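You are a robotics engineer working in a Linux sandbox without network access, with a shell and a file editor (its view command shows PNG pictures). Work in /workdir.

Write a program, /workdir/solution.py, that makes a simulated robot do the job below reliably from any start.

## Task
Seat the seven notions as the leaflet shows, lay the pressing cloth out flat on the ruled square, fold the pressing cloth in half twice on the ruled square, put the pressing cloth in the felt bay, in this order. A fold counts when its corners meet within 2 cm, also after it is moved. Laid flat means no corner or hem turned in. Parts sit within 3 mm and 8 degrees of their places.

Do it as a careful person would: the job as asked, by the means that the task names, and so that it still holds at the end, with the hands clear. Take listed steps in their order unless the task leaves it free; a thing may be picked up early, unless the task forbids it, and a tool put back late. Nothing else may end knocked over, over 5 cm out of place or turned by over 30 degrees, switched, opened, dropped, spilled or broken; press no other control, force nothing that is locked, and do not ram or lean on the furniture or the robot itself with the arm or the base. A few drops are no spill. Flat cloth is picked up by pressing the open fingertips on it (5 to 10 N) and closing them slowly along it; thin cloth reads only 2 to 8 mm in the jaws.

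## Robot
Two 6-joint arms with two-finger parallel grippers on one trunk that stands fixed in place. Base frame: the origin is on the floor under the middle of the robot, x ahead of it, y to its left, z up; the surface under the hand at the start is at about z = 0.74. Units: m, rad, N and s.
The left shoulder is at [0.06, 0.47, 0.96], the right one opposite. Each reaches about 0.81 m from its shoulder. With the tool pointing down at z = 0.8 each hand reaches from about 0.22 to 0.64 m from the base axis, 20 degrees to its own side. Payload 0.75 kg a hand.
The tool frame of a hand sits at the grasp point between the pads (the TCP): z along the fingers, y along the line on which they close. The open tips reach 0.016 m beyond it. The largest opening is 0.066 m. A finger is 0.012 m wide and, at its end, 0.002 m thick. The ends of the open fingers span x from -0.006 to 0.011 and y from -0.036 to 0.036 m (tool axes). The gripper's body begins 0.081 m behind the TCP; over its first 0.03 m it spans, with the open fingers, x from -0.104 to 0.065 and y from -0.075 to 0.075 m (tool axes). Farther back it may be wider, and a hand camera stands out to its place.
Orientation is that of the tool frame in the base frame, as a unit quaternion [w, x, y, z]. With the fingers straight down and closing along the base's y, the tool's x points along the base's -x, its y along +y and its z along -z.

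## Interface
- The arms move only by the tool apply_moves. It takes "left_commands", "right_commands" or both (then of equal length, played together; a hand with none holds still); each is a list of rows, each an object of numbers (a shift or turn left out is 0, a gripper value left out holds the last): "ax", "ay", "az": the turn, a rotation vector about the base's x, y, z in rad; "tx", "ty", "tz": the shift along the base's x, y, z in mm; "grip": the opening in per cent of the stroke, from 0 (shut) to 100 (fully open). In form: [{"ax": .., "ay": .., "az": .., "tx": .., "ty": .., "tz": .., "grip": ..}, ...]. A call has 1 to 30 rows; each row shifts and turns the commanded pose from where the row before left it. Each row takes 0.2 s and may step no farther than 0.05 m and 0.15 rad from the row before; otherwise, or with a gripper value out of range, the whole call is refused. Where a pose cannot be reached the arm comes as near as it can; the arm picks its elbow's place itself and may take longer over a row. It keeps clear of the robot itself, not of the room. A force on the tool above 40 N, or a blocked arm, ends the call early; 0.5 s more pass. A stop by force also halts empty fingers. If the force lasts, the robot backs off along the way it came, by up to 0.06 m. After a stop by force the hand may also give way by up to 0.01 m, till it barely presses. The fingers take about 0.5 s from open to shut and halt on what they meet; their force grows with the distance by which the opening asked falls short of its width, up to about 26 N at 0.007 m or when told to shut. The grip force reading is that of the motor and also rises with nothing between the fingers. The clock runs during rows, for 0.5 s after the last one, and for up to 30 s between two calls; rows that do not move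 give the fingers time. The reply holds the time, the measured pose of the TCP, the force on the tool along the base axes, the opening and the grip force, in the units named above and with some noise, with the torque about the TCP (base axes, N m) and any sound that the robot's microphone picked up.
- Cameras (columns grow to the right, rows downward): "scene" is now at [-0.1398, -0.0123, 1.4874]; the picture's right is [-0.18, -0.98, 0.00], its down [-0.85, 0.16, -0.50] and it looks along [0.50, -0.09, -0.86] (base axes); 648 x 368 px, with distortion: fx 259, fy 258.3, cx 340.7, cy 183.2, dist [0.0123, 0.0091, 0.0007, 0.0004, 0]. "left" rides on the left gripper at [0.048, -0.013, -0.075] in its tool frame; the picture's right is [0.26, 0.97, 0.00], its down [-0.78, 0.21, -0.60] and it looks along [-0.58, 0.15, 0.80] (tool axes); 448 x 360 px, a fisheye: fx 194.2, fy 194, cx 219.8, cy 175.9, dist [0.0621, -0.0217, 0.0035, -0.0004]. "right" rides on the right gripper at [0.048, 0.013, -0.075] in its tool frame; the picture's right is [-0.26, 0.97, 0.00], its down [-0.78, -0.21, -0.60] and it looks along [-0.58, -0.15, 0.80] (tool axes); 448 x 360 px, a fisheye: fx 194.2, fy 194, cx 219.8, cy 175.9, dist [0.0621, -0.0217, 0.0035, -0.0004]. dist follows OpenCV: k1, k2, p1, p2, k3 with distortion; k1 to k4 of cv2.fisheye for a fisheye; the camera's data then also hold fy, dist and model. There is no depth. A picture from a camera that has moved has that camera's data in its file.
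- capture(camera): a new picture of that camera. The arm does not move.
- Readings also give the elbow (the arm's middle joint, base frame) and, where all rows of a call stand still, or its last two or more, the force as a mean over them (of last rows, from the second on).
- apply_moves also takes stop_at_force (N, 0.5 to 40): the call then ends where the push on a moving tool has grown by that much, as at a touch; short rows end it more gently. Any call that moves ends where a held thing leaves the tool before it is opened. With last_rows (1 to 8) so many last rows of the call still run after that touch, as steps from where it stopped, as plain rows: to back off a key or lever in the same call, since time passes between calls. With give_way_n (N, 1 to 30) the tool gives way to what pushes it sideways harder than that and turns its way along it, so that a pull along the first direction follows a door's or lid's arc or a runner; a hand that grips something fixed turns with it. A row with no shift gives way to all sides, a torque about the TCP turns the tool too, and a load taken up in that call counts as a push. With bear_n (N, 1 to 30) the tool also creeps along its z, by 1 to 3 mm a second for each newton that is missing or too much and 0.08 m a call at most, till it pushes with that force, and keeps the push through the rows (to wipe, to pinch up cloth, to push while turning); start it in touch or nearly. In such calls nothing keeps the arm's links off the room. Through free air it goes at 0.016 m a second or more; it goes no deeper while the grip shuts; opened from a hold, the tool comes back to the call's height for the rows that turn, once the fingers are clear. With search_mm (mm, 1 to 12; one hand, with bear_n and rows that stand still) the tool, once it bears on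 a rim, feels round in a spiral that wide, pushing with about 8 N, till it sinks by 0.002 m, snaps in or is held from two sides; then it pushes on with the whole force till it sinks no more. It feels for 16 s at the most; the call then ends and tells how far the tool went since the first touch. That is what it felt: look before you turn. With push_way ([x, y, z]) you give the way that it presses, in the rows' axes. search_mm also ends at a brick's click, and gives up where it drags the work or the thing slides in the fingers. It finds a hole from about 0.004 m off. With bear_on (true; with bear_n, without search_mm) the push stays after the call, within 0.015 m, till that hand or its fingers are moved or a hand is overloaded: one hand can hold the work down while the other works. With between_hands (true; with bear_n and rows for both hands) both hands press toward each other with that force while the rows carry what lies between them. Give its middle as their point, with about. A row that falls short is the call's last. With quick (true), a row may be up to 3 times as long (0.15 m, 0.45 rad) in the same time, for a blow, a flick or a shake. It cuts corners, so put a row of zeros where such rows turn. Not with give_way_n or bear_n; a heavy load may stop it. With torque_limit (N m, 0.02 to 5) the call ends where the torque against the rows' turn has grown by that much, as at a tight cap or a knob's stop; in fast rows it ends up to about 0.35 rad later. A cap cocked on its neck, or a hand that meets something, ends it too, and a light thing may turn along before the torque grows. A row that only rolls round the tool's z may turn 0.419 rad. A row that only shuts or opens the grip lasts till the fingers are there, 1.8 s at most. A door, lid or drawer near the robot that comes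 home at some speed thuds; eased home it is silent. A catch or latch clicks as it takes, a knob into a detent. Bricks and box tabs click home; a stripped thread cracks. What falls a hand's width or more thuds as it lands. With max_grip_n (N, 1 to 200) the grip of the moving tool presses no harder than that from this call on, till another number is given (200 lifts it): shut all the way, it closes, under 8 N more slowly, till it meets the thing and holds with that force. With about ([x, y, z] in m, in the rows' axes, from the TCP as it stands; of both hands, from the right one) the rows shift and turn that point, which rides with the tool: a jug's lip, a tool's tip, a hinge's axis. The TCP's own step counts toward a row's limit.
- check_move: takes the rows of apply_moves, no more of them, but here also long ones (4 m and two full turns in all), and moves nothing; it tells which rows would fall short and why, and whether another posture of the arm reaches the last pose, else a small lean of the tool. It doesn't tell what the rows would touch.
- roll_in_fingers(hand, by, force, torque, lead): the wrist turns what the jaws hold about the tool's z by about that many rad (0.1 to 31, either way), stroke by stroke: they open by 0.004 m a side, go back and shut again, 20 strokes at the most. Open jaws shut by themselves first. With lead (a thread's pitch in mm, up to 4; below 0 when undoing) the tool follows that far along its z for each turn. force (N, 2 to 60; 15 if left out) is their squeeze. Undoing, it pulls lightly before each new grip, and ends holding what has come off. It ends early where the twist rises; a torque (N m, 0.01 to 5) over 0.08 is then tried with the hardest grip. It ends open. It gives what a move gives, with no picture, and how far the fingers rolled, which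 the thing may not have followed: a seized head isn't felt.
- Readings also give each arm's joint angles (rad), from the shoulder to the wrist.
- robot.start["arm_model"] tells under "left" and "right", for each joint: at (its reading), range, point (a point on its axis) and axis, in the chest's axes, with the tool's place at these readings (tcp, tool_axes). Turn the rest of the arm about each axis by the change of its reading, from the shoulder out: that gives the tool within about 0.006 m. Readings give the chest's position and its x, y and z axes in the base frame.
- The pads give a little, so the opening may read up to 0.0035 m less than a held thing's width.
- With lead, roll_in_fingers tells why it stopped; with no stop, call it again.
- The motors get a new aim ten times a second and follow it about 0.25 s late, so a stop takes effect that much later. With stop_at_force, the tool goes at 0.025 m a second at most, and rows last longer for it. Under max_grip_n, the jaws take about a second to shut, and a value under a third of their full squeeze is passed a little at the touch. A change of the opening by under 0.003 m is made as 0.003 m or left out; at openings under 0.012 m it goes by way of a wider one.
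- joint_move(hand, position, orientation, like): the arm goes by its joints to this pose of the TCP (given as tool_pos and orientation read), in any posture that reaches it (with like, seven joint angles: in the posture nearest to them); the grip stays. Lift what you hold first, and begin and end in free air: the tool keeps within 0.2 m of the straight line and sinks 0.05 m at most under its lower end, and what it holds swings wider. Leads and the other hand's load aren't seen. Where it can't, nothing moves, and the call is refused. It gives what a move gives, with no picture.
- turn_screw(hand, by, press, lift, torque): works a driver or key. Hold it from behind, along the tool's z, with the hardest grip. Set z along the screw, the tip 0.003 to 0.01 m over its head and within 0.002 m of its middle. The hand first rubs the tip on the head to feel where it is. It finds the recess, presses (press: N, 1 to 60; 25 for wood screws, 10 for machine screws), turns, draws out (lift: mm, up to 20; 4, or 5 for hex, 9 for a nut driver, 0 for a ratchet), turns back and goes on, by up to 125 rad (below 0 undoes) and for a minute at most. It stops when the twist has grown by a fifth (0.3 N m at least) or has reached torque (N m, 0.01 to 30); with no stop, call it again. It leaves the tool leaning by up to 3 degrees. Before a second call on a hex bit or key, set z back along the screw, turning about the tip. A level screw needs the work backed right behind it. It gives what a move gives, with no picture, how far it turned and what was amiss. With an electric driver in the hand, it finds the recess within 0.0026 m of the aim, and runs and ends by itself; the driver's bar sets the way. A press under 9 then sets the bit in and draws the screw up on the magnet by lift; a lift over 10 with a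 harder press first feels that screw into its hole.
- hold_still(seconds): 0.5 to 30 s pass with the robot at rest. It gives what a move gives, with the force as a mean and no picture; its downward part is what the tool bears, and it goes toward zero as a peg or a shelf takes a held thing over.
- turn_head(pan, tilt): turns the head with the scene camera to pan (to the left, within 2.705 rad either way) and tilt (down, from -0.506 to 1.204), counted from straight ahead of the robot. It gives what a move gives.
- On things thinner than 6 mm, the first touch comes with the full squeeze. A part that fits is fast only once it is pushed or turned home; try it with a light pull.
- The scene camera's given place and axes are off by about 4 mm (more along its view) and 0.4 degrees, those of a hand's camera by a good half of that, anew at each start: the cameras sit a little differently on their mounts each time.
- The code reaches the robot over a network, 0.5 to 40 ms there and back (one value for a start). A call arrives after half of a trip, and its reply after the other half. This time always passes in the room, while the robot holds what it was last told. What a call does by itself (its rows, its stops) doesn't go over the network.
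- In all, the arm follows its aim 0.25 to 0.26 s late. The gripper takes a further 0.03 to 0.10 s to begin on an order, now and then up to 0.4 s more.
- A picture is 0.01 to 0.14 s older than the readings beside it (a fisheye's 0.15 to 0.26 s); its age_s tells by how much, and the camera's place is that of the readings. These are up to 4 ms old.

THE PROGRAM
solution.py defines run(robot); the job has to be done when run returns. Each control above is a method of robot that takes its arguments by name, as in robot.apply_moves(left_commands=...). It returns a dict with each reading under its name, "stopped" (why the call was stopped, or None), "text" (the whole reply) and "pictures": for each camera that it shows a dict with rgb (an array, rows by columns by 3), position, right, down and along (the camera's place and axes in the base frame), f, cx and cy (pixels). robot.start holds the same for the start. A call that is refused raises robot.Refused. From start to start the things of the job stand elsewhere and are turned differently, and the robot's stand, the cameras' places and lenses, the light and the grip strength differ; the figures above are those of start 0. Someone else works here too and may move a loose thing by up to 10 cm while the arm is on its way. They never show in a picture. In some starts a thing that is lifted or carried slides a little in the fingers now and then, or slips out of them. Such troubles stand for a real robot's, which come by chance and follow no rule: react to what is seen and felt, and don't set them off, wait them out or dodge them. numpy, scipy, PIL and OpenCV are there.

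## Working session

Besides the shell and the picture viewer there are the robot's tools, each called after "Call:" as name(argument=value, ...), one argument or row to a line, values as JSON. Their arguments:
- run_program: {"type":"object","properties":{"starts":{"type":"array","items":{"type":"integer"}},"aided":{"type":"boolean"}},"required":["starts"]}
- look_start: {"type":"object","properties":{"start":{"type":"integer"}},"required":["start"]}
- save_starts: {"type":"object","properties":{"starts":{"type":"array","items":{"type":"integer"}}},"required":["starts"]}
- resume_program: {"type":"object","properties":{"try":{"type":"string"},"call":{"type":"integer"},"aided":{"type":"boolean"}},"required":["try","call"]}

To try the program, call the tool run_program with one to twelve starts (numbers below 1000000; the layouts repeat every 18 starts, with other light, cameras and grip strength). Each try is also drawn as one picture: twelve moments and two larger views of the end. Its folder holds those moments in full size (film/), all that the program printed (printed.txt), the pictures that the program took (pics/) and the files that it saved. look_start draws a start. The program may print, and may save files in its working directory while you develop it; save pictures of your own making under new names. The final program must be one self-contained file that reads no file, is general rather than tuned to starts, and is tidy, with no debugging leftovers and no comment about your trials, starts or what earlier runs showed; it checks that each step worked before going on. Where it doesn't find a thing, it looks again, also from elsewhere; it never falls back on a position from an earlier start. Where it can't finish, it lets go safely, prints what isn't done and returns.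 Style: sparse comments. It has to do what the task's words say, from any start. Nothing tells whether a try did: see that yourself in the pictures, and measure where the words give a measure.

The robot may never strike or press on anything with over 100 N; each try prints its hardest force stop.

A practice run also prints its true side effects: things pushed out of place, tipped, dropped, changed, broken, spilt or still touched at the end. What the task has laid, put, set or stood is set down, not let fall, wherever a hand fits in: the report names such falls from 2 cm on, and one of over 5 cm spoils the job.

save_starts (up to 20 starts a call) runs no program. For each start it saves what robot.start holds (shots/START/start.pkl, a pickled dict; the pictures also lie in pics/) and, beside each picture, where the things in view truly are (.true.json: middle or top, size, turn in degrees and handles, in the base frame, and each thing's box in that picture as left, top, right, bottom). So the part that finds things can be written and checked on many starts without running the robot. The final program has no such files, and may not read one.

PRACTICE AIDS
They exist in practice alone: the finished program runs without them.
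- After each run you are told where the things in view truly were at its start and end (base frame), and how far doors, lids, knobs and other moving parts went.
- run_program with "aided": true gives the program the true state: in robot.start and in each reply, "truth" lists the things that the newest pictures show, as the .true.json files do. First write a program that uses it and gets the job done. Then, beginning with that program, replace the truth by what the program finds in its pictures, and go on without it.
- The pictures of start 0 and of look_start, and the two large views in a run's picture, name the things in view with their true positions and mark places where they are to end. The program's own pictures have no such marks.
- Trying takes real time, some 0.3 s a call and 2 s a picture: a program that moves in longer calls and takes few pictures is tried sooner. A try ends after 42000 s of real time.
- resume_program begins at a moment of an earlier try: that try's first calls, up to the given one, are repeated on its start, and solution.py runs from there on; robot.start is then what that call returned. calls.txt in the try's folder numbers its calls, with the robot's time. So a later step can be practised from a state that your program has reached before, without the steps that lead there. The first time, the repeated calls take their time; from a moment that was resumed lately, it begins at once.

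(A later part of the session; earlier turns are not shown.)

Call:
run_program(
  starts=[189,187,181,184,185,162,168,169,170,156,177,183],
  aided=true,
)

```text
start 189: the program ran to its end; ended at 730 s after 391 calls; force stops 0; side effects: none; picture: runs/231_start189/film.png
truly, at the start (base frame, m): blue cotton reel middle [0.303, 0.128, 0.764], turned -158.0 degrees; red cotton reel middle [0.288, 0.179, 0.764], turned -172.0 degrees; black cotton reel middle [0.456, 0.111, 0.76], turned 163.0 degrees; tailors thimble middle [0.356, 0.145, 0.755], turned -172.0 degrees; round tape measure middle [0.292, 0.275, 0.755], turned 129.0 degrees; little pincushion middle [0.381, 0.22, 0.763], turned 144.0 degrees; chalk pen middle [0.242, 0.127, 0.776], turned -17.0 degrees; pressing cloth middle [0.52, 0.291, 0.756], its own corners [[0.473, 0.396, 0.741], [0.46, 0.25, 0.74], [0.578, 0.237, 0.741], [0.589, 0.386, 0.741]], 30% lying open; ruled square top [0.4, -0.13, 0.74], turned -90.0 degrees; felt bay top [0.475, -0.465, 0.748], turned -90.0 degrees; pink notions tray middle [0.31, 0.209, 0.746], turned -92.0 degrees; leaflet middle [0.715, -0.148, 0.873], turned -90.0 degrees
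truly, at the end (base frame, m): blue cotton reel middle [0.302, 0.135, 0.759], turned 178.0 degrees; red cotton reel middle [0.294, 0.203, 0.764], turned -172.0 degrees; black cotton reel middle [0.425, 0.071, 0.76], turned 85.0 degrees; tailors thimble middle [0.361, 0.169, 0.755], turned -172.0 degrees; round tape measure middle [0.298, 0.299, 0.755], turned 129.0 degrees; little pincushion middle [0.387, 0.244, 0.763], turned 144.0 degrees; chalk pen middle [0.248, 0.151, 0.776], turned -17.0 degrees; pressing cloth middle [0.497, -0.441, 0.753], its own corners [[0.558, -0.368, 0.764], [0.564, -0.369, 0.749], [0.464, -0.473, 0.761], [0.58, -0.375, 0.75]], 26% lying open; ruled square top [0.4, -0.13, 0.74], turned -90.0 degrees; felt bay top [0.475, -0.465, 0.748], turned -90.0 degrees; wooden fitting tray middle [0.41, -0.465, 0.758], turned -90.0 degrees; pink notions tray middle [0.316, 0.233, 0.746], turned -92.0 degrees
197 turn [2, 6] | 320 stowed [13]
arch 2,4,-1 | shut -2,-12,-28 t-21,-18 w1.8 | pull -5,5,-38 t-21,-14 w1.8 | F2 1:1,8,-2 3:6,1,0 2:-118,109,11 G165 | Q 1:-6,-1,-2 3:-3,7,-1 2:-79,-141,10 G167 | IN 1:-5,-3,-3 3:8,-7,0 2:-94,-121,14 G154 | in [ 6 18] b[-1 17] m0.10 | IN 1:-6,-3,-11 3:8,-2,-1 2:-105,-106,1 G154 | in [ 5 16] b[ 2 17] m0.41 | IN 1:9,0,-17 3:22,-7,-8 2:-96,-99,-6 G150 | in [ 7 15] b[-1 15] m0.22
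FAILED dev cap

start 187: the program ran to its end; ended at 491 s after 272 calls; force stops 0; side effects: none; picture: runs/231_start187/film.png
truly, at the start (base frame, m): blue cotton reel middle [0.395, 0.175, 0.764], turned -127.0 degrees; red cotton reel middle [0.454, 0.154, 0.76], turned 123.0 degrees; black cotton reel middle [0.283, 0.157, 0.764], turned -37.0 degrees; tailors thimble middle [0.269, 0.211, 0.755], turned -139.0 degrees; round tape measure middle [0.269, 0.373, 0.755], turned -46.0 degrees; little pincushion middle [0.379, 0.358, 0.763], turned 43.0 degrees; chalk pen middle [0.339, 0.217, 0.776], turned 12.0 degrees; pressing cloth middle [0.52, 0.341, 0.756], its own corners [[0.473, 0.446, 0.741], [0.46, 0.3, 0.74], [0.578, 0.287, 0.741], [0.589, 0.436, 0.741]], 30% lying open; ruled square top [0.4, -0.08, 0.74], turned -90.0 degrees; felt bay top [0.475, -0.415, 0.748], turned -90.0 degrees; pink notions tray middle [0.325, 0.265, 0.746], turned -90.0 degrees; wooden fitting tray middle [0.41, -0.415, 0.758], turned -90.0 degrees; leaflet middle [0.746, -0.087, 0.873], turned -104.0 degrees
truly, at the end (base frame, m): blue cotton reel middle [0.396, 0.193, 0.764], turned -128.0 degrees; red cotton reel middle [0.444, 0.14, 0.76], turned 95.0 degrees; black cotton reel middle [0.281, 0.202, 0.759], turned 4.0 degrees; tailors thimble middle [0.271, 0.232, 0.755], turned -140.0 degrees; round tape measure middle [0.274, 0.393, 0.755], turned -48.0 degrees; little pincushion middle [0.384, 0.376, 0.763], turned 42.0 degrees; chalk pen middle [0.341, 0.26, 0.752], turned -3.0 degrees; pressing cloth middle [0.397, -0.05, 0.742], its own corners [[0.555, -0.118, 0.741], [0.55, -0.112, 0.741], [0.26, -0.123, 0.741], [0.261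, -0.126, 0.742]], 51% lying open; ruled square top [0.4, -0.08, 0.74], turned -90.0 degrees; felt bay top [0.475, -0.415, 0.748], turned -90.0 degrees; wooden fitting tray middle [0.41, -0.415, 0.758], turned -90.0 degrees; pink notions tray middle [0.329, 0.291, 0.746], turned -92.0 degrees; folded blue t-shirt middle [0.705, -0.47, 0.771], turned -89.0 degrees
145 turn [7, 10] | 189 f2 NO [7, 8] | 201 turn [7, 8]
arch 1,-7,-1 | shut -10,-8,-10 t-30,-9 w0.0 | arch 2,-4,-1 | shut 0,4,-3 t-25,-17 w2.1 | pull -1,2,-8 t-24,-10 w2.1
FAILED dev cap

start 181: the program ran to its end; ended at 608 s after 329 calls; force stops 0; side effects: none; picture: runs/231_start181/film.png
truly, at the start (base frame, m): blue cotton reel middle [0.292, 0.122, 0.764], turned 109.0 degrees; red cotton reel middle [0.392, 0.318, 0.764], turned -97.0 degrees; black cotton reel middle [0.354, 0.274, 0.764], turned 96.0 degrees; tailors thimble middle [0.338, 0.137, 0.755], turned -102.0 degrees; round tape measure middle [0.301, 0.314, 0.755], turned -97.0 degrees; little pincushion middle [0.29, 0.23, 0.763], turned -97.0 degrees; chalk pen middle [0.244, 0.203, 0.776], turned -31.0 degrees; pressing cloth middle [0.52, 0.291, 0.756], its own corners [[0.473, 0.396, 0.741], [0.46, 0.25, 0.74], [0.578, 0.237, 0.741], [0.589, 0.386, 0.741]], 30% lying open; ruled square top [0.4, -0.13, 0.74], turned -90.0 degrees; felt bay top [0.475, -0.465, 0.748], turned -90.0 degrees; pink notions tray middle [0.33, 0.23, 0.746], turned -97.0 degrees; patched orange t-shirt middle [0.756, 0.271, 0.778], its own corners (two of the hem, then the upper outer ends) [[0.786, 0.248, 0.745], [0.728, 0.259, 0.745], [0.661, 0.238, 0.745], [0.806, 0.314, 0.745]], the middle of its top edge [0.721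, 0.275, 0.804], 17% lying open; mending basket middle [0.745, 0.265, 0.767], turned -90.0 degrees; leaflet middle [0.694, -0.098, 0.873], turned -96.0 degrees
truly, at the end (base frame, m): blue cotton reel middle [0.292, 0.122, 0.764], turned 109.0 degrees; red cotton reel middle [0.392, 0.318, 0.764], turned -97.0 degrees; black cotton reel middle [0.354, 0.274, 0.764], turned 96.0 degrees; tailors thimble middle [0.338, 0.137, 0.755], turned -102.0 degrees; round tape measure middle [0.301, 0.314, 0.755], turned -97.0 degrees; little pincushion middle [0.29, 0.23, 0.763], turned -97.0 degrees; chalk pen middle [0.244, 0.203, 0.776], turned -31.0 degrees; pressing cloth middle [0.479, -0.468, 0.753], its own corners [[0.565, -0.412, 0.753], [0.552, -0.406, 0.749], [0.555, -0.411, 0.76], [0.555, -0.403, 0.751]], 26% lying open; ruled square top [0.4, -0.13, 0.74], turned -90.0 degrees; felt bay top [0.475, -0.465, 0.748], turned -90.0 degrees; wooden fitting tray middle [0.41, -0.465, 0.758], turned -90.0 degrees; pink notions tray middle [0.33, 0.23, 0.746], turned -97.0 degrees
165 turn [3, 13] | 306 stowed [19]
arch -3,0,-2 | shut -18,-8,-20 t-12,-18 w1.8 | pull -17,-2,-33 t-13,-15 w1.8 | F2 1:2,13,-7 3:3,9,-2 2:-16,-2,-3 G24 | Q 1:-12,-1,-7 3:-9,3,-2 2:3,-12,-4 G19 | IN 1:-13,6,-6 3:-9,8,-3 2:1,-8,-4 G20 | in [19 -3] b[ 17 -14] m0.18 | IN 1:-13,6,-4 3:-10,9,-2 2:-10,1,7 G15 | in [7 6] b[ 1 -1] m0.19 | meet True [7 6] [0 5] m0.19

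start 184: the program ran to its end; ended at 498 s after 276 calls; force stops 0; side effects: none; picture: runs/231_start184/film.png
truly, at the start (base frame, m): blue cotton reel middle [0.434, 0.161, 0.764], turned 82.0 degrees; red cotton reel middle [0.382, 0.104, 0.764], turned 111.0 degrees; black cotton reel middle [0.446, 0.226, 0.764], turned 150.0 degrees; tailors thimble middle [0.295, 0.111, 0.755], turned 57.0 degrees; round tape measure middle [0.352, 0.318, 0.755], turned 94.0 degrees; little pincushion middle [0.322, 0.226, 0.763], turned 37.0 degrees; chalk pen middle [0.349, 0.177, 0.776], turned -177.0 degrees; pressing cloth middle [0.57, 0.291, 0.756], its own corners [[0.523, 0.396, 0.741], [0.51, 0.25, 0.74], [0.628, 0.237, 0.741], [0.639, 0.386, 0.741]], 30% lying open; ruled square top [0.45, -0.13, 0.74], turned -90.0 degrees; felt bay top [0.525, -0.465, 0.748], turned -90.0 degrees; pink notions tray middle [0.375, 0.215, 0.746], turned -90.0 degrees
truly, at the end (base frame, m): blue cotton reel middle [0.434, 0.161, 0.764], turned 82.0 degrees; red cotton reel middle [0.382, 0.104, 0.764], turned 111.0 degrees; black cotton reel middle [0.446, 0.226, 0.764], turned 150.0 degrees; tailors thimble middle [0.295, 0.111, 0.755], turned 56.0 degrees; round tape measure middle [0.352, 0.318, 0.755], turned 94.0 degrees; little pincushion middle [0.322, 0.226, 0.763], turned 37.0 degrees; chalk pen middle [0.349, 0.177, 0.776], turned -177.0 degrees; pressing cloth middle [0.429, -0.09, 0.743], its own corners [[0.578, -0.169, 0.751], [0.58, -0.163, 0.741], [0.308, -0.139, 0.759], [0.295, -0.127, 0.76]], 49% lying open; ruled square top [0.45, -0.13, 0.74], turned -90.0 degrees; felt bay top [0.525, -0.465, 0.748], turned -90.0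 degrees; wooden fitting tray middle [0.46, -0.465, 0.758], turned -90.0 degrees; pink notions tray middle [0.375, 0.215, 0.746], turned -90.0 degrees
152 turn [2, 12] | 193 f2 NO [11, 13] | 234 f2 NO [11, 11]
arch 14,-4,4 | shut -6,-3,-6 t-16,-7 w1.5 | arch -4,-2,0 | shut 0,-1,0 t2,1 w1.5 | arch 13,-10,-2 | shut 13,-12,-1 t3,10 w0.0
FAILED dev cap

start 185: the program ran to its end; ended at 488 s after 284 calls; force stops 0; side effects: none; picture: runs/231_start185/film.png
truly, at the start (base frame, m): blue cotton reel middle [0.321, 0.177, 0.764], turned 115.0 degrees; red cotton reel middle [0.451, 0.204, 0.76], turned -140.0 degrees; black cotton reel middle [0.345, 0.337, 0.764], turned -41.0 degrees; tailors thimble middle [0.394, 0.25, 0.755], turned -153.0 degrees; round tape measure middle [0.272, 0.31, 0.755], turned -87.0 degrees; little pincushion middle [0.252, 0.217, 0.763], turned -31.0 degrees; chalk pen middle [0.322, 0.26, 0.776], turned -27.0 degrees; pressing cloth middle [0.519, 0.341, 0.756], its own corners [[0.473, 0.446, 0.741], [0.46, 0.3, 0.74], [0.577, 0.287, 0.741], [0.589, 0.436, 0.741]], 30% lying open; ruled square top [0.4, -0.08, 0.74], turned -90.0 degrees; felt bay top [0.475, -0.415, 0.748], turned -90.0 degrees; pink notions tray middle [0.316, 0.232, 0.746], turned -87.0 degrees
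truly, at the end (base frame, m): blue cotton reel middle [0.321, 0.177, 0.764], turned 115.0 degrees; red cotton reel middle [0.439, 0.184, 0.76], turned -176.0 degrees; black cotton reel middle [0.345, 0.337, 0.764], turned -41.0 degrees; tailors thimble middle [0.394, 0.25, 0.755], turned -153.0 degrees; round tape measure middle [0.272, 0.31, 0.755], turned -87.0 degrees; little pincushion middle [0.252, 0.217, 0.763], turned -31.0 degrees; chalk pen middle [0.322, 0.26, 0.776], turned -27.0 degrees; pressing cloth middle [0.405, -0.05, 0.743], its own corners [[0.552, -0.125, 0.745], [0.553, -0.118, 0.741], [0.289, -0.101, 0.744], [0.295, -0.122, 0.741]], 49% lying open; ruled square top [0.4, -0.08, 0.74], turned -90.0 degrees; felt bay top [0.475, -0.415, 0.748], turned -90.0 degrees; wooden fitting tray middle [0.41, -0.415, 0.758], turned -90.0 degrees; pink notions tray middle [0.316, 0.232, 0.746], turned -87.0 degrees; folded blue t-shirt middle [0.705, -0.469, 0.771], turned -89.0 degrees
153 turn [5, 8] | 197 f2 NO [8, 16] | 238 f2 NO [8, 17]
arch 10,-1,0 | shut -8,19,-13 t-11,-22 w1.7 | arch -5,11,5 | shut -5,11,-7 t13,-18 w0.0 | arch -5,15,2 | shut -5,15,3 t5,-19 w0.0
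FAILED dev cap

start 162: the program ran to its end; ended at 692 s after 380 calls; force stops 1, the hardest at 40 N; side effects: none; picture: runs/231_start162/film.png
truly, at the start (base frame, m): blue cotton reel middle [0.363, 0.155, 0.764], turned 179.0 degrees; red cotton reel middle [0.37, 0.352, 0.764], turned -89.0 degrees; black cotton reel middle [0.392, 0.268, 0.764], turned 78.0 degrees; tailors thimble middle [0.297, 0.219, 0.755], turned 163.0 degrees; round tape measure middle [0.281, 0.357, 0.755], turned 74.0 degrees; little pincushion middle [0.293, 0.271, 0.763], turned -150.0 degrees; chalk pen middle [0.311, 0.174, 0.776], turned 47.0 degrees; pressing cloth middle [0.52, 0.341, 0.756], its own corners [[0.473, 0.446, 0.741], [0.46, 0.3, 0.74], [0.578, 0.287, 0.741], [0.589, 0.436, 0.741]], 30% lying open; ruled square top [0.4, -0.08, 0.74], turned -90.0 degrees; felt bay top [0.475, -0.415, 0.748], turned -90.0 degrees; pink notions tray middle [0.323, 0.255, 0.746], turned -89.0 degrees; patched orange t-shirt middle [0.756, 0.321, 0.778], its own corners (two of the hem, then the upper outer ends) [[0.786, 0.298, 0.745], [0.728, 0.309, 0.745], [0.661, 0.288, 0.745], [0.806, 0.364, 0.745]], the middle of its top edge [0.721, 0.325, 0.804], 17% lying open; mending basket middle [0.745, 0.315, 0.767], turned -90.0 degrees
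truly, at the end (base frame, m): blue cotton reel middle [0.363, 0.155, 0.764], turned 179.0 degrees; red cotton reel middle [0.37, 0.352, 0.764], turned -89.0 degrees; black cotton reel middle [0.392, 0.268, 0.764], turned 78.0 degrees; tailors thimble middle [0.297, 0.219, 0.755], turned 163.0 degrees; round tape measure middle [0.281, 0.357, 0.755], turned 74.0 degrees; little pincushion middle [0.293, 0.271, 0.763], turned -150.0 degrees; chalk pen middle [0.311, 0.174, 0.776], turned 47.0 degrees; pressing cloth middle [0.475, -0.385, 0.756], its own corners [[0.546, -0.349, 0.752], [0.57, -0.359, 0.749], [0.522, -0.464, 0.749], [0.486, -0.445, 0.749]], 29% lying open; ruled square top [0.4, -0.08, 0.74], turned -90.0 degrees; felt bay top [0.475, -0.415, 0.748], turned -90.0 degrees; wooden fitting tray middle [0.41, -0.415, 0.758], turned -90.0 degrees; pink notions tray middle [0.323, 0.255, 0.746], turned -89.0 degrees
153 turn [6, 7] | 196 f2 NO [5, 7] | 208 turn [4, 6] | 340 stowed [7, 44]
arch 1,1,-1 | shut 2,1,-1 t-41,-15 w0.0 | arch -1,0,-1 | shut -3,3,-1 t-11,-23 w2.1 | pull -2,1,-1 t-12,-18 w2.1 | F2 1:-2,3,-4 3:5,1,-1 2:7,4,-1 G10 | Q 1:-1,4,-4 3:5,-1,-1 2:8,4,-2 G9 | IN 1:-6,3,-4 3:-84,-125,-5 2:-50,-153,-4 G162 | in [23 -3] b[ 27 -51] m0.52 | IN 1:-6,3,-6 3:-98,-105,-7 2:-52,-122,-6 G144 | in [18 -5] b[ 33 -54] m0.66
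FAILED dev cap

start 168: the program ran to its end; ended at 490 s after 260 calls; force stops 0; side effects: none; picture: runs/231_start168/film.png
truly, at the start (base frame, m): blue cotton reel middle [0.438, 0.187, 0.76], turned -99.0 degrees; red cotton reel middle [0.347, 0.37, 0.764], turned 47.0 degrees; black cotton reel middle [0.375, 0.297, 0.764], turned -90.0 degrees; tailors thimble middle [0.299, 0.167, 0.755], turned -105.0 degrees; round tape measure middle [0.279, 0.324, 0.755], turned -69.0 degrees; little pincushion middle [0.313, 0.25, 0.763], turned -54.0 degrees; chalk pen middle [0.242, 0.157, 0.776], turned -7.0 degrees; pressing cloth middle [0.52, 0.341, 0.756], its own corners [[0.473, 0.446, 0.741], [0.46, 0.3, 0.74], [0.578, 0.287, 0.741], [0.589, 0.436, 0.741]], 30% lying open; ruled square top [0.4, -0.08, 0.74], turned -90.0 degrees; felt bay top [0.475, -0.415, 0.748], turned -90.0 degrees; pink notions tray middle [0.325, 0.265, 0.746], turned -90.0 degrees; patched orange t-shirt middle [0.756, 0.321, 0.778], its own corners (two of the hem, then the upper outer ends) [[0.786, 0.298, 0.745], [0.728, 0.309, 0.745], [0.661, 0.288, 0.745], [0.806, 0.364, 0.745]], the middle of its top edge [0.721, 0.325, 0.804], 17% lying open; mending basket middle [0.745, 0.315, 0.767], turned -90.0 degrees
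truly, at the end (base frame, m): blue cotton reel middle [0.436, 0.181, 0.76], turned -112.0 degrees; red cotton reel middle [0.347, 0.37, 0.764], turned 47.0 degrees; black cotton reel middle [0.375, 0.297, 0.764], turned -90.0 degrees; tailors thimble middle [0.299, 0.167, 0.755], turned -105.0 degrees; round tape measure middle [0.279, 0.324, 0.755], turned -69.0 degrees; little pincushion middle [0.313, 0.25, 0.763], turned -54.0 degrees; chalk pen middle [0.242, 0.157, 0.776], turned -7.0 degrees; pressing cloth middle [0.406, -0.037, 0.742], its own corners [[0.556, -0.115, 0.741], [0.567, -0.099, 0.741], [0.278, -0.113, 0.743], [0.26, -0.097, 0.741]], 51% lying open; ruled square top [0.4, -0.08, 0.74], turned -90.0 degrees; felt bay top [0.475, -0.415, 0.748], turned -90.0 degrees; wooden fitting tray middle [0.41, -0.415, 0.758], turned -90.0 degrees; pink notions tray middle [0.325, 0.265, 0.746], turned -90.0 degrees
164 turn [5, 5] | 206 f2 NO [3, 7] | 248 f2 NO [18, 24]
arch -2,1,-1 | shut -8,-10,-36 t-22,-23 w1.6 | arch -7,-2,-1 | shut 19,-18,6 t-64,-8 w0.0
FAILED dev cap

start 169: the program ran to its end; ended at 507 s after 292 calls; force stops 0; side effects: none; picture: runs/231_start169/film.png
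truly, at the start (base frame, m): blue cotton reel middle [0.395, 0.175, 0.764], turned -127.0 degrees; red cotton reel middle [0.454, 0.154, 0.76], turned 123.0 degrees; black cotton reel middle [0.283, 0.157, 0.764], turned -37.0 degrees; tailors thimble middle [0.269, 0.211, 0.755], turned -139.0 degrees; round tape measure middle [0.269, 0.373, 0.755], turned -46.0 degrees; little pincushion middle [0.379, 0.358, 0.763], turned 43.0 degrees; chalk pen middle [0.339, 0.217, 0.776], turned 12.0 degrees; pressing cloth middle [0.52, 0.341, 0.756], its own corners [[0.473, 0.446, 0.741], [0.46, 0.3, 0.74], [0.578, 0.287, 0.741], [0.589, 0.436, 0.741]], 30% lying open; ruled square top [0.4, -0.08, 0.74], turned -90.0 degrees; felt bay top [0.475, -0.415, 0.748], turned -90.0 degrees; pink notions tray middle [0.325, 0.265, 0.746], turned -90.0 degrees; patched orange t-shirt middle [0.756, 0.321, 0.778], its own corners (two of the hem, then the upper outer ends) [[0.786, 0.298, 0.745], [0.728, 0.309, 0.745], [0.661, 0.288, 0.745], [0.806, 0.364, 0.745]], the middle of its top edge [0.721, 0.325, 0.804], 17% lying open; mending basket middle [0.745, 0.315, 0.767], turned -90.0 degrees; leaflet middle [0.746, -0.087, 0.873], turned -104.0 degrees
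truly, at the end (base frame, m): blue cotton reel middle [0.395, 0.175, 0.764], turned -127.0 degrees; red cotton reel middle [0.436, 0.136, 0.76], turned 85.0 degrees; black cotton reel middle [0.283, 0.157, 0.764], turned -37.0 degrees; tailors thimble middle [0.269, 0.211, 0.755], turned -139.0 degrees; round tape measure middle [0.269, 0.373, 0.755], turned -47.0 degrees; little pincushion middle [0.379, 0.358, 0.763], turned 42.0 degrees; chalk pen middle [0.339, 0.217, 0.776], turned 12.0 degrees; pressing cloth middle [0.396, -0.05, 0.743], its own corners [[0.547, -0.127, 0.741], [0.551, -0.115, 0.741], [0.26, -0.119, 0.743], [0.258, -0.114, 0.758]], 50% lying open; ruled square top [0.4, -0.08, 0.74], turned -90.0 degrees; felt bay top [0.475, -0.415, 0.748], turned -90.0 degrees; wooden fitting tray middle [0.41, -0.415, 0.758], turned -90.0 degrees; pink notions tray middle [0.325, 0.265, 0.746], turned -90.0 degrees; folded blue t-shirt middle [0.705, -0.47, 0.771], turned -89.0 degrees
160 turn [3, 4] | 201 f2 NO [12, 43] | 246 f2 NO [12, 25]
arch 2,0,0 | shut -8,-38,-26 t-17,3 w0.0 | arch 2,-13,-23 | shut 7,-15,-25 t-38,-16 w0.0 | arch -1,-3,-18 | shut -1,-10,-20 t-41,-19 w0.0
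FAILED dev cap

start 170: the program ran to its end; ended at 700 s after 380 calls; force stops 0; side effects: none; picture: runs/231_start170/film.png
truly, at the start (base frame, m): blue cotton reel middle [0.347, 0.258, 0.764], turned 149.0 degrees; red cotton reel middle [0.293, 0.188, 0.764], turned -59.0 degrees; black cotton reel middle [0.379, 0.058, 0.764], turned 39.0 degrees; tailors thimble middle [0.23, 0.088, 0.755], turned 109.0 degrees; round tape measure middle [0.383, 0.192, 0.755], turned -9.0 degrees; little pincushion middle [0.337, 0.126, 0.763], turned 24.0 degrees; chalk pen middle [0.23, 0.18, 0.776], turned 42.0 degrees; pressing cloth middle [0.519, 0.241, 0.756], its own corners [[0.473, 0.346, 0.741], [0.46, 0.2, 0.74], [0.578, 0.187, 0.741], [0.589, 0.336, 0.741]], 30% lying open; ruled square top [0.4, -0.18, 0.74], turned -90.0 degrees; felt bay top [0.475, -0.515, 0.748], turned -90.0 degrees; pink notions tray middle [0.312, 0.165, 0.746], turned -94.0 degrees
truly, at the end (base frame, m): blue cotton reel middle [0.347, 0.258, 0.764], turned 149.0 degrees; red cotton reel middle [0.293, 0.188, 0.764], turned -59.0 degrees; black cotton reel middle [0.378, 0.06, 0.764], turned 38.0 degrees; tailors thimble middle [0.23, 0.088, 0.755], turned 109.0 degrees; round tape measure middle [0.383, 0.192, 0.755], turned -9.0 degrees; little pincushion middle [0.337, 0.126, 0.763], turned 24.0 degrees; chalk pen middle [0.23, 0.18, 0.776], turned 42.0 degrees; pressing cloth middle [0.376, -0.141, 0.749], its own corners [[0.382, -0.014, 0.744], [0.484, -0.222, 0.741], [0.339, -0.184, 0.755], [0.375, -0.013, 0.752]], 29% lying open; ruled square top [0.4, -0.18, 0.74], turned -90.0 degrees; felt bay top [0.475, -0.515, 0.748], turned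 -90.0 degrees; wooden fitting tray middle [0.41, -0.515, 0.758], turned -90.0 degrees; pink notions tray middle [0.312, 0.165, 0.746], turned -94.0 degrees
165 turn [6, 11] | 177 turn [5, 10] | 303 stowed [12]
arch -2,0,-1 | shut -11,-7,-27 t-16,-21 w1.9 | pull 1,-6,-33 t-17,-17 w1.9 | F2 1:-4,7,-4 3:-11,-3,1 2:-142,105,18 G177 | Q 1:-6,-6,-3 3:3,-10,2 2:-86,-152,15 G175 | IN 1:-5,-7,-5 3:1,-12,1 2:-103,-133,5 G168 | in [ 9 21] b[ 7 18] m0.10 | IN 1:4,-8,-11 3:10,-14,-3 2:-86,-127,1 G153 | in [17 15] b[15  4] m0.31
FAILED dev cap

start 156: the program ran to its end; ended at 611 s after 329 calls; force stops 0; side effects: none; picture: runs/231_start156/film.png
truly, at the start (base frame, m): blue cotton reel middle [0.375, 0.069, 0.764], turned -90.0 degrees; red cotton reel middle [0.365, 0.268, 0.764], turned -70.0 degrees; black cotton reel middle [0.375, 0.197, 0.764], turned -90.0 degrees; tailors thimble middle [0.325, 0.063, 0.755], turned -112.0 degrees; round tape measure middle [0.258, 0.258, 0.755], turned -13.0 degrees; little pincushion middle [0.294, 0.141, 0.763], turned 36.0 degrees; chalk pen middle [0.43, 0.063, 0.772], turned 117.0 degrees; pressing cloth middle [0.52, 0.241, 0.756], its own corners [[0.473, 0.346, 0.741], [0.46, 0.2, 0.74], [0.578, 0.187, 0.741], [0.589, 0.336, 0.741]], 30% lying open; ruled square top [0.4, -0.18, 0.74], turned -90.0 degrees; felt bay top [0.475, -0.515, 0.748], turned -90.0 degrees; pink notions tray middle [0.325, 0.165, 0.746], turned -90.0 degrees; leaflet middle [0.705, -0.216, 0.873], turned -88.0 degrees; wooden fitting tray middle [0.41, -0.515, 0.758], turned -90.0 degrees; patched orange t-shirt middle [0.756, 0.221, 0.778], its own corners (two of the hem, then the upper outer ends) [[0.786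, 0.198, 0.745], [0.728, 0.209, 0.745], [0.661, 0.188, 0.745], [0.806, 0.264, 0.745]], the middle of its top edge [0.721, 0.225, 0.804], 17% lying open; mending basket middle [0.745, 0.215, 0.767], turned -90.0 degrees
truly, at the end (base frame, m): blue cotton reel middle [0.373, 0.066, 0.764], turned -86.0 degrees; red cotton reel middle [0.365, 0.268, 0.764], turned -70.0 degrees; black cotton reel middle [0.375, 0.197, 0.764], turned -90.0 degrees; tailors thimble middle [0.325, 0.063, 0.755], turned -112.0 degrees; round tape measure middle [0.258, 0.258, 0.755], turned -14.0 degrees; little pincushion middle [0.294, 0.141, 0.763], turned 36.0 degrees; chalk pen middle [0.428, 0.061, 0.772], turned 116.0 degrees; pressing cloth middle [0.472, -0.5, 0.752], its own corners [[0.551, -0.44, 0.752], [0.538, -0.436, 0.749], [0.543, -0.437, 0.763], [0.552, -0.434, 0.752]], 27% lying open; ruled square top [0.4, -0.18, 0.74], turned -90.0 degrees; felt bay top [0.475, -0.515, 0.748], turned -90.0 degrees; wooden fitting tray middle [0.41, -0.515, 0.758], turned -90.0 degrees; pink notions tray middle [0.325, 0.165, 0.746], turned -90.0 degrees
183 turn [3, 17] | 306 stowed [18]
arch -3,-2,-1 | shut 13,6,-2 t-23,-26 w2.0 | pull 13,1,-9 t-25,-18 w2.0 | F2 1:4,14,-7 3:14,7,-4 2:0,5,1 G16 | Q 1:-14,3,-7 3:-8,13,-4 2:-5,-2,1 G16 | IN 1:-11,6,-3 3:-1,11,-1 2:-1,-7,2 G18 | in [21 -3] b[18 -9] m0.16 | IN 1:-13,4,-3 3:1,6,0 2:-8,3,11 G15 | in [6 3] b[-1  2] m0.21 | meet True [6 3] [6 4] m0.21

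start 177: the program ran to its end; ended at 504 s after 275 calls; force stops 0; side effects: none; picture: runs/231_start177/film.png
truly, at the start (base frame, m): blue cotton reel middle [0.278, 0.15, 0.764], turned 31.0 degrees; red cotton reel middle [0.398, 0.274, 0.764], turned 117.0 degrees; black cotton reel middle [0.455, 0.068, 0.76], turned 137.0 degrees; tailors thimble middle [0.401, 0.071, 0.755], turned 141.0 degrees; round tape measure middle [0.256, 0.274, 0.755], turned 7.0 degrees; little pincushion middle [0.371, 0.196, 0.763], turned 99.0 degrees; chalk pen middle [0.309, 0.085, 0.776], turned -94.0 degrees; pressing cloth middle [0.519, 0.241, 0.756], its own corners [[0.473, 0.346, 0.741], [0.46, 0.2, 0.74], [0.578, 0.187, 0.741], [0.589, 0.336, 0.741]], 30% lying open; ruled square top [0.4, -0.18, 0.74], turned -90.0 degrees; felt bay top [0.475, -0.515, 0.748], turned -90.0 degrees; pink notions tray middle [0.325, 0.165, 0.746], turned -90.0 degrees
truly, at the end (base frame, m): blue cotton reel middle [0.278, 0.15, 0.764], turned 31.0 degrees; red cotton reel middle [0.398, 0.274, 0.764], turned 117.0 degrees; black cotton reel middle [0.437, 0.027, 0.76], turned 56.0 degrees; tailors thimble middle [0.401, 0.071, 0.755], turned 141.0 degrees; round tape measure middle [0.256, 0.274, 0.755], turned 7.0 degrees; little pincushion middle [0.371, 0.196, 0.763], turned 99.0 degrees; chalk pen middle [0.309, 0.085, 0.776], turned -94.0 degrees; pressing cloth middle [0.411, -0.14, 0.743], its own corners [[0.569, -0.214, 0.75], [0.562, -0.21, 0.741], [0.271, -0.204, 0.745], [0.272, -0.2, 0.745]], 50% lying open; ruled square top [0.4, -0.18, 0.74], turned -90.0 degrees; felt bay top [0.475, -0.515, 0.748], turned -90.0 degrees; wooden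 fitting tray middle [0.41, -0.515, 0.758], turned -90.0 degrees; pink notions tray middle [0.325, 0.165, 0.746], turned -90.0 degrees
167 turn [9, 11] | 179 turn [9, 11] | 225 f2 NO [6, 11] | 237 turn [6, 13]
arch -1,4,-2 | shut -5,4,0 t-11,-2 w0.0 | arch -5,3,-1 | shut 0,-7,2 t-43,-8 w0.0
FAILED dev cap

start 183: the program ran to its end; ended at 588 s after 320 calls; force stops 0; side effects: none; picture: runs/231_start183/film.png
truly, at the start (base frame, m): blue cotton reel middle [0.334, 0.115, 0.764], turned -46.0 degrees; red cotton reel middle [0.314, 0.236, 0.764], turned -20.0 degrees; black cotton reel middle [0.345, 0.179, 0.764], turned -22.0 degrees; tailors thimble middle [0.392, 0.264, 0.755], turned -48.0 degrees; round tape measure middle [0.455, 0.065, 0.751], turned -150.0 degrees; little pincushion middle [0.266, 0.125, 0.763], turned 104.0 degrees; chalk pen middle [0.252, 0.062, 0.776], turned -48.0 degrees; pressing cloth middle [0.519, 0.241, 0.756], its own corners [[0.473, 0.346, 0.741], [0.46, 0.2, 0.74], [0.578, 0.187, 0.741], [0.589, 0.336, 0.741]], 30% lying open; ruled square top [0.4, -0.18, 0.74], turned -90.0 degrees; felt bay top [0.475, -0.515, 0.748], turned -90.0 degrees; pink notions tray middle [0.312, 0.165, 0.746], turned -90.0 degrees; leaflet middle [0.701, -0.162, 0.873], turned -93.0 degrees; wooden fitting tray middle [0.41, -0.515, 0.758], turned -90.0 degrees
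truly, at the end (base frame, m): blue cotton reel middle [0.334, 0.115, 0.764], turned -46.0 degrees; red cotton reel middle [0.314, 0.236, 0.764], turned -20.0 degrees; black cotton reel middle [0.345, 0.179, 0.764], turned -22.0 degrees; tailors thimble middle [0.392, 0.264, 0.755], turned -48.0 degrees; round tape measure middle [0.443, 0.059, 0.751], turned -160.0 degrees; little pincushion middle [0.266, 0.125, 0.763], turned 104.0 degrees; chalk pen middle [0.252, 0.062, 0.776], turned -48.0 degrees; pressing cloth middle [0.472, -0.505, 0.752], its own corners [[0.55, -0.445, 0.749], [0.549, -0.449, 0.749], [0.543, -0.431, 0.757], [0.553, -0.434, 0.749]], 27% lying open; ruled square top [0.4, -0.18, 0.74], turned -90.0 degrees; felt bay top [0.475, -0.515, 0.748], turned -90.0 degrees; wooden fitting tray middle [0.41, -0.515, 0.758], turned -90.0 degrees; pink notions tray middle [0.312, 0.165, 0.746], turned -90.0 degrees
163 turn [1, 1] | 175 turn [1, 2] | 299 stowed [16]
arch 2,-2,0 | shut 7,4,-4 t-24,-17 w1.8 | pull 6,-2,-8 t-23,-11 w1.8 | F2 1:-2,2,0 3:7,-1,1 2:4,6,10 G12 | Q 1:-2,-2,0 3:-1,8,1 2:-9,3,10 G14 | IN 1:-3,-3,0 3:-1,11,0 2:-1,-3,9 G17 | in [15  0] b[13 -5] m0.11 | IN 1:-1,-4,0 3:3,11,0 2:-7,14,8 G21 | in [3 8] b[-2  7] m0.11 | meet True [3 8] [10  0] m0.11
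```

```bash
cd /workdir; cat > v231.py <<'E'
from dev import *
ims=[]
for s in sys.argv[2].split(','):
    V=[v for v in views(f'{sys.argv[1]}_start{s}') if v.tag in ('tipnear right','tunnel','shut')]
    for v in V[:3]:
        ims.append(label(zoom(v,np.array(v.spot)+([0.022,0.005,0.005] if v.tag[0:2]=='ti' else [0,0,0]),0.045,250)[0],f'{s} {v.call} {v.tag[:6]}'))
show('a',montage(ims,6,1.0))
E
python3 v231.py 231 189,187,181,184,185,162,168,169,170,156,177,183
```

```text
(no output)
```

View /workdir/view/a.png

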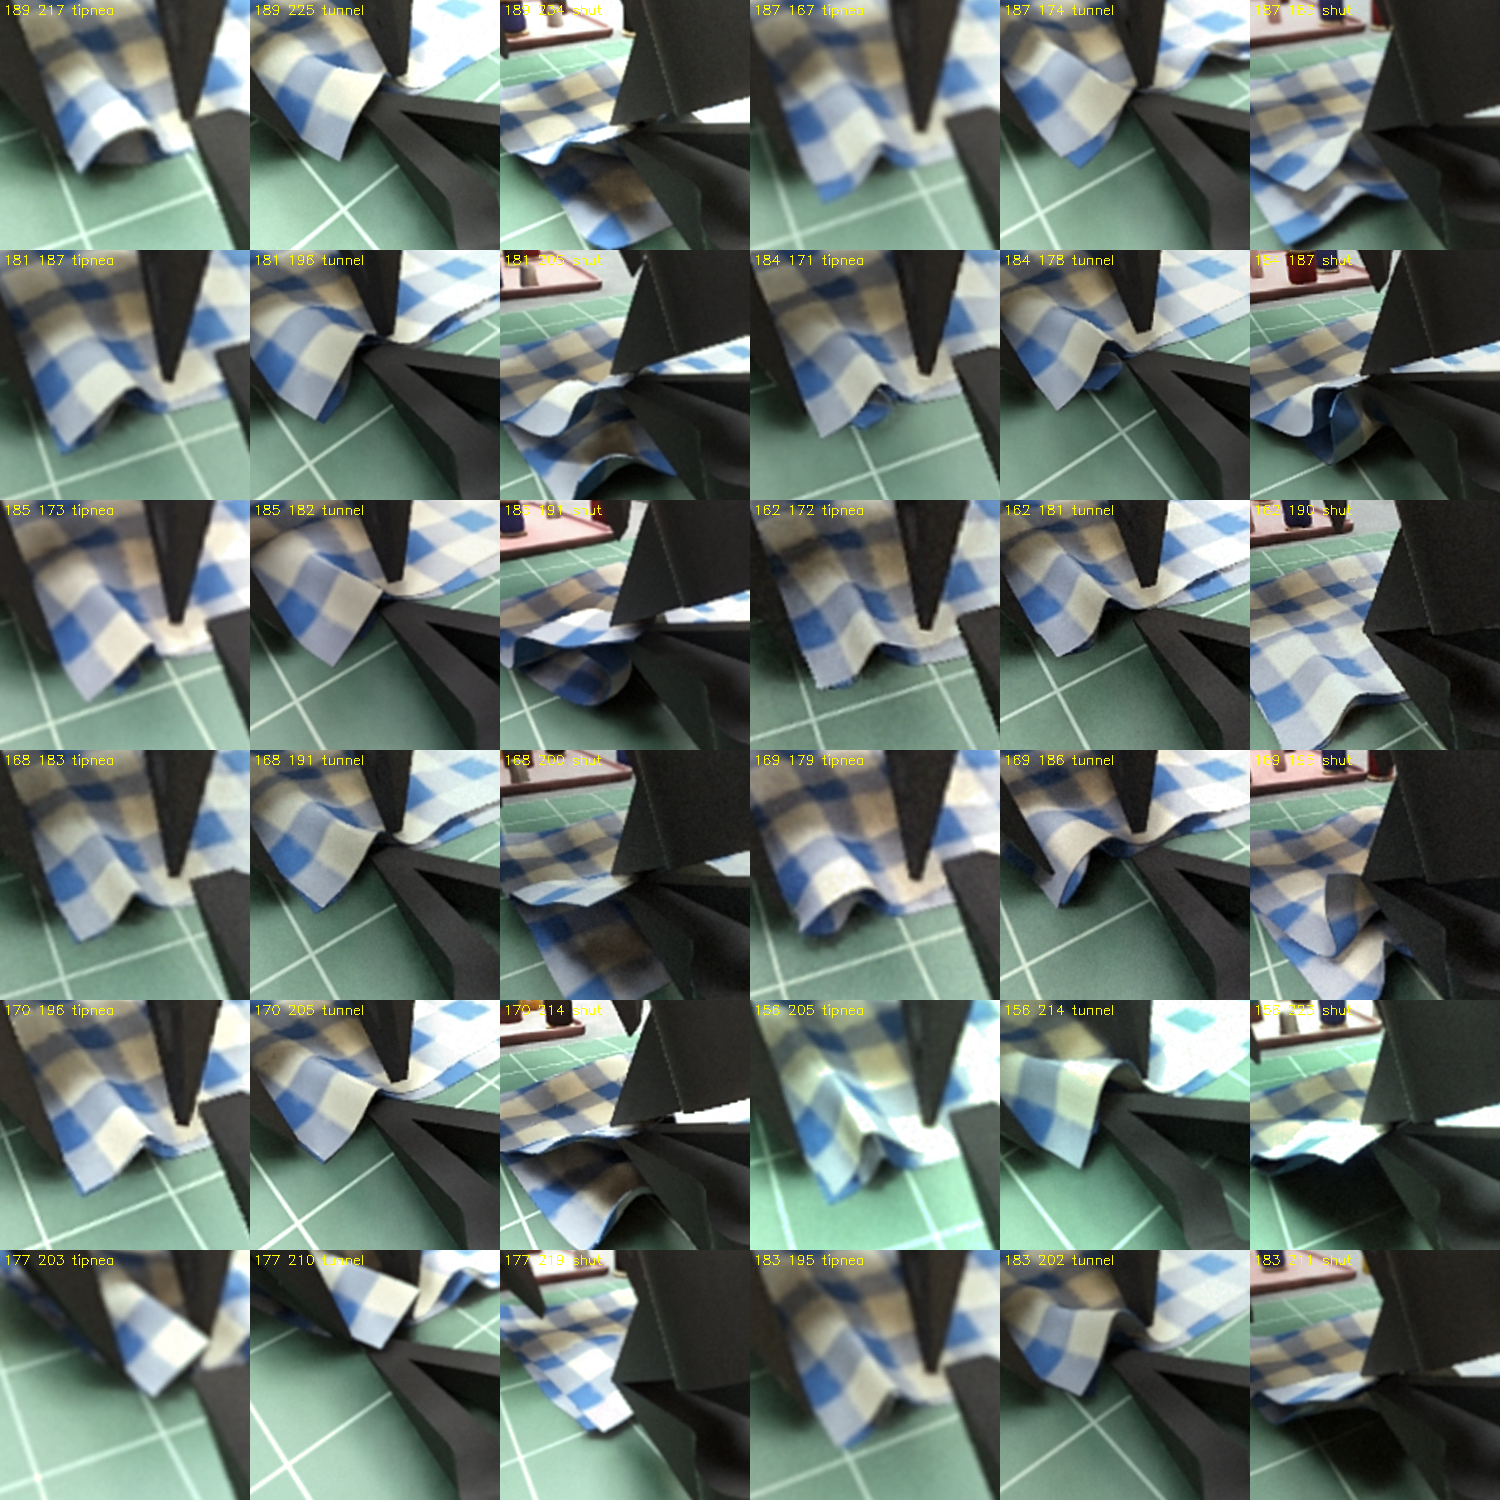

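```bash
cd /workdir; cat > v231b.py <<'E'
from dev import *
ims=[]
for s in sys.argv[2].split(','):
    V=[v for v in views(f'{sys.argv[1]}_start{s}') if v.tag in ('tipnear right','tunnel')]
    v,t=V[:2]; ahead=unit(np.array(t.spot)-v.spot); corner=v.spot-0.014*ahead; left=np.cross(UP,ahead)
    n=370; c=corner+0.03*ahead+0.005*UP
    im,pts=zoom(v,c,0.035,n); im=np.ascontiguousarray(im)
    uv=v.project(pts).reshape(-1,2)
    def px(p): k=np.argmin(length(uv-v.project(p))); return (int(k%n),int(k//n))
    for x in range(0,61,10):
        cv2.line(im,px(corner+x*1e-3*ahead-0.006*left),px(corner+x*1e-3*ahead),(255,0,0) if x!=30 else (255,255,0),1)
    C=np.array(t.truth['pressing cloth']['own_corners'])+v.mat.p-v.truth['ruled square']['top']
    C=C[np.argsort(C[:,0])[:2]]
    print(s,(1e3*(C-corner)@np.c_[ahead,left,UP]).round().tolist(),'cam',(1e3*(v.pose.p-corner)@np.c_[ahead,left,UP]).round())
    ims.append(label(im,s))
show('a',montage(ims,4,1.0))
E
python3 v231b.py 231 189,187,181,184,185,162,168,169,170,156,177,183; grep -h "stop\]" runs/231_start177/log.txt runs/231_start162/log.txt runs/231_start187/log.txt| cut -c1-260; tail -12 runs/231_start187/log.txt | head -3; grep landing runs/231_start187/log.txt | cut -c1-300
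```

```text
189 [[24.0, -13.0, 3.0], [29.0, -1.0, 11.0]] cam [  41. -106.  154.]
187 [[16.0, -12.0, 1.0], [22.0, -17.0, 1.0]] cam [  42. -115.  158.]
181 [[17.0, -17.0, 3.0], [18.0, -17.0, 1.0]] cam [  44. -108.  158.]
184 [[14.0, -11.0, 1.0], [28.0, -9.0, 6.0]] cam [  40. -108.  157.]
185 [[23.0, -16.0, 1.0], [34.0, -6.0, 1.0]] cam [  41. -107.  156.]
162 [[16.0, -13.0, 3.0], [16.0, -12.0, 2.0]] cam [  44. -108.  157.]
168 [[17.0, -14.0, 1.0], [20.0, -13.0, 3.0]] cam [  45. -109.  153.]
169 [[15.0, -13.0, 2.0], [17.0, -12.0, 4.0]] cam [  43. -108.  158.]
170 [[19.0, -14.0, 2.0], [19.0, -14.0, 1.0]] cam [  38. -107.  160.]
156 [[20.0, -14.0, 3.0], [27.0, -7.0, 10.0]] cam [  46. -107.  161.]
177 [[41.0, 4.0, 10.0], [38.0, 10.0, 8.0]] cam [  42. -107.  158.]
183 [[22.0, -11.0, 7.0], [27.0, -8.0, 2.0]] cam [  41. -110.  160.]
   [call 198 stop] None ['left hand out of reach, approached as far as the arm can: row 9 (row 9: joint 2 at its end (1 is at the shoulder); short by 0.003 m and 0.0 rad)']
   [call 199 stop] None ['left hand out of reach, approached as far as the arm can: row 1 (row 1: joint 2 at its end (1 is at the shoulder); short by 0.022 m and 0.07 rad)']
   [call 200 stop] None ['left hand out of reach, approached as far as the arm can: row 1 (row 1: joint 2 at its end (1 is at the shoulder); short by 0.019 m and 0.087 rad)']
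   [call 201 stop] None ['left hand out of reach, approached as far as the arm can: row 1 (row 1: joint 2 at its end (1 is at the shoulder); short by 0.02 m and 0.105 rad)']
   [call 252 stop] None ['left hand out of reach, approached as far as the arm can: row 5 (row 5: joint 2 at its end (1 is at the shoulder); short by 0.008 m and 0.017 rad)']
   [call 179 stop] stopped in row 8 (right hand): the force on the tool passed its limit at 40 N (the readings are from after the stop); the commanded pose is now the measured one []
  File "solution.py", line 2580, in fold
    return reshape(rig, cloth, second_fold, TURNED_STRIP, QUARTER)
  File "solution.py", line 2571, in reshape
263 landing ([[-122, 94, 25], [-108, -23, 29]], [[119, 96], [131, -21]], [[155, -38, 1], [150, -32, 1], [-133, -31, 40], [-132, -33, 48]]) [0.0, 2.1]
```

View /workdir/view/a.png

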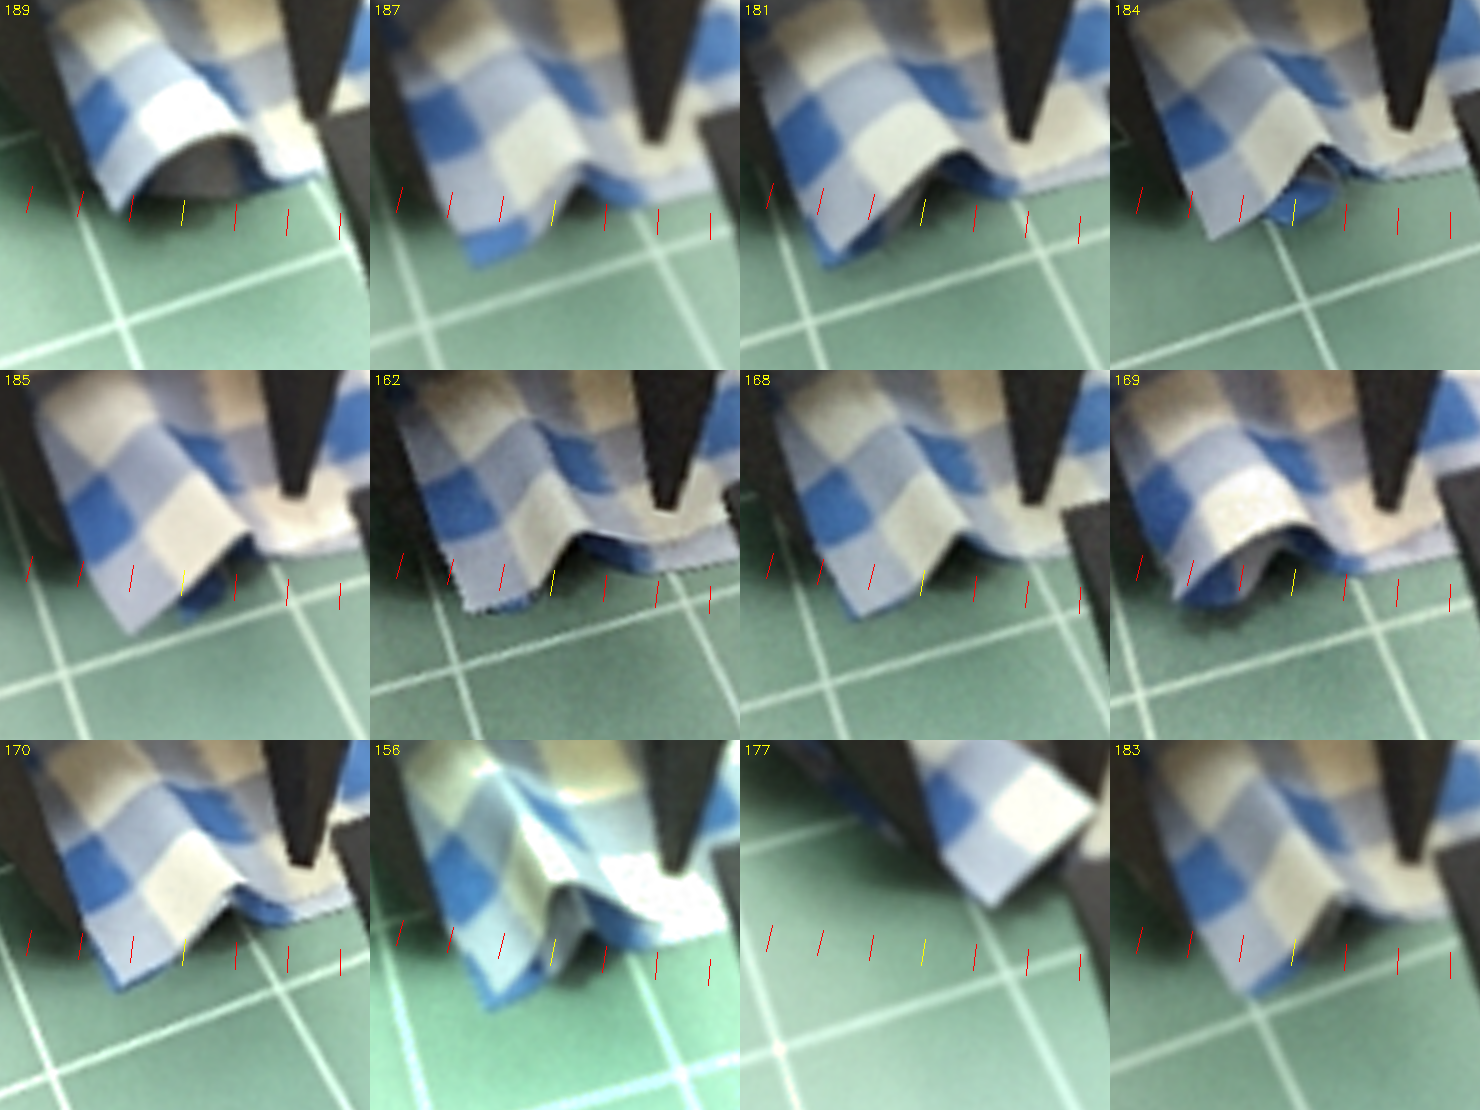

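```bash
cd /workdir; sed -i 's/ahead=unit(np.array(t.spot)-v.spot); corner=v.spot-0.014\*ahead;/ahead=turn(UP*np.arctan(0.5))@unit(np.array(t.spot)-v.spot); corner=t.spot-0.036*ahead;/' v231b.py; python3 v231b.py 231 189,187,181,184,185,162,168,169,170,156,177,183
```

```text
189 [[17.0, -5.0, 3.0], [27.0, 3.0, 11.0]] cam [ -9. -96. 154.]
187 [[10.0, -1.0, 1.0], [14.0, -8.0, 1.0]] cam [ -12. -104.  158.]
181 [[9.0, -5.0, 3.0], [10.0, -6.0, 1.0]] cam [ -7. -99. 158.]
184 [[9.0, 1.0, 1.0], [23.0, -3.0, 6.0]] cam [-11. -98. 157.]
185 [[15.0, -7.0, 1.0], [29.0, -3.0, 1.0]] cam [-10. -97. 156.]
162 [[10.0, -2.0, 3.0], [11.0, -1.0, 2.0]] cam [ -7. -99. 157.]
168 [[11.0, -3.0, 1.0], [14.0, -4.0, 3.0]] cam [  -7. -101.  153.]
169 [[9.0, -1.0, 2.0], [11.0, -1.0, 4.0]] cam [ -9. -98. 158.]
170 [[12.0, -3.0, 2.0], [12.0, -3.0, 1.0]] cam [-12. -95. 160.]
156 [[13.0, -5.0, 3.0], [22.0, -1.0, 10.0]] cam [ -5. -99. 161.]
177 [[40.0, 2.0, 10.0], [40.0, 9.0, 8.0]] cam [ -9. -97. 158.]
183 [[17.0, -2.0, 7.0], [22.0, -2.0, 2.0]] cam [-11. -99. 160.]
```

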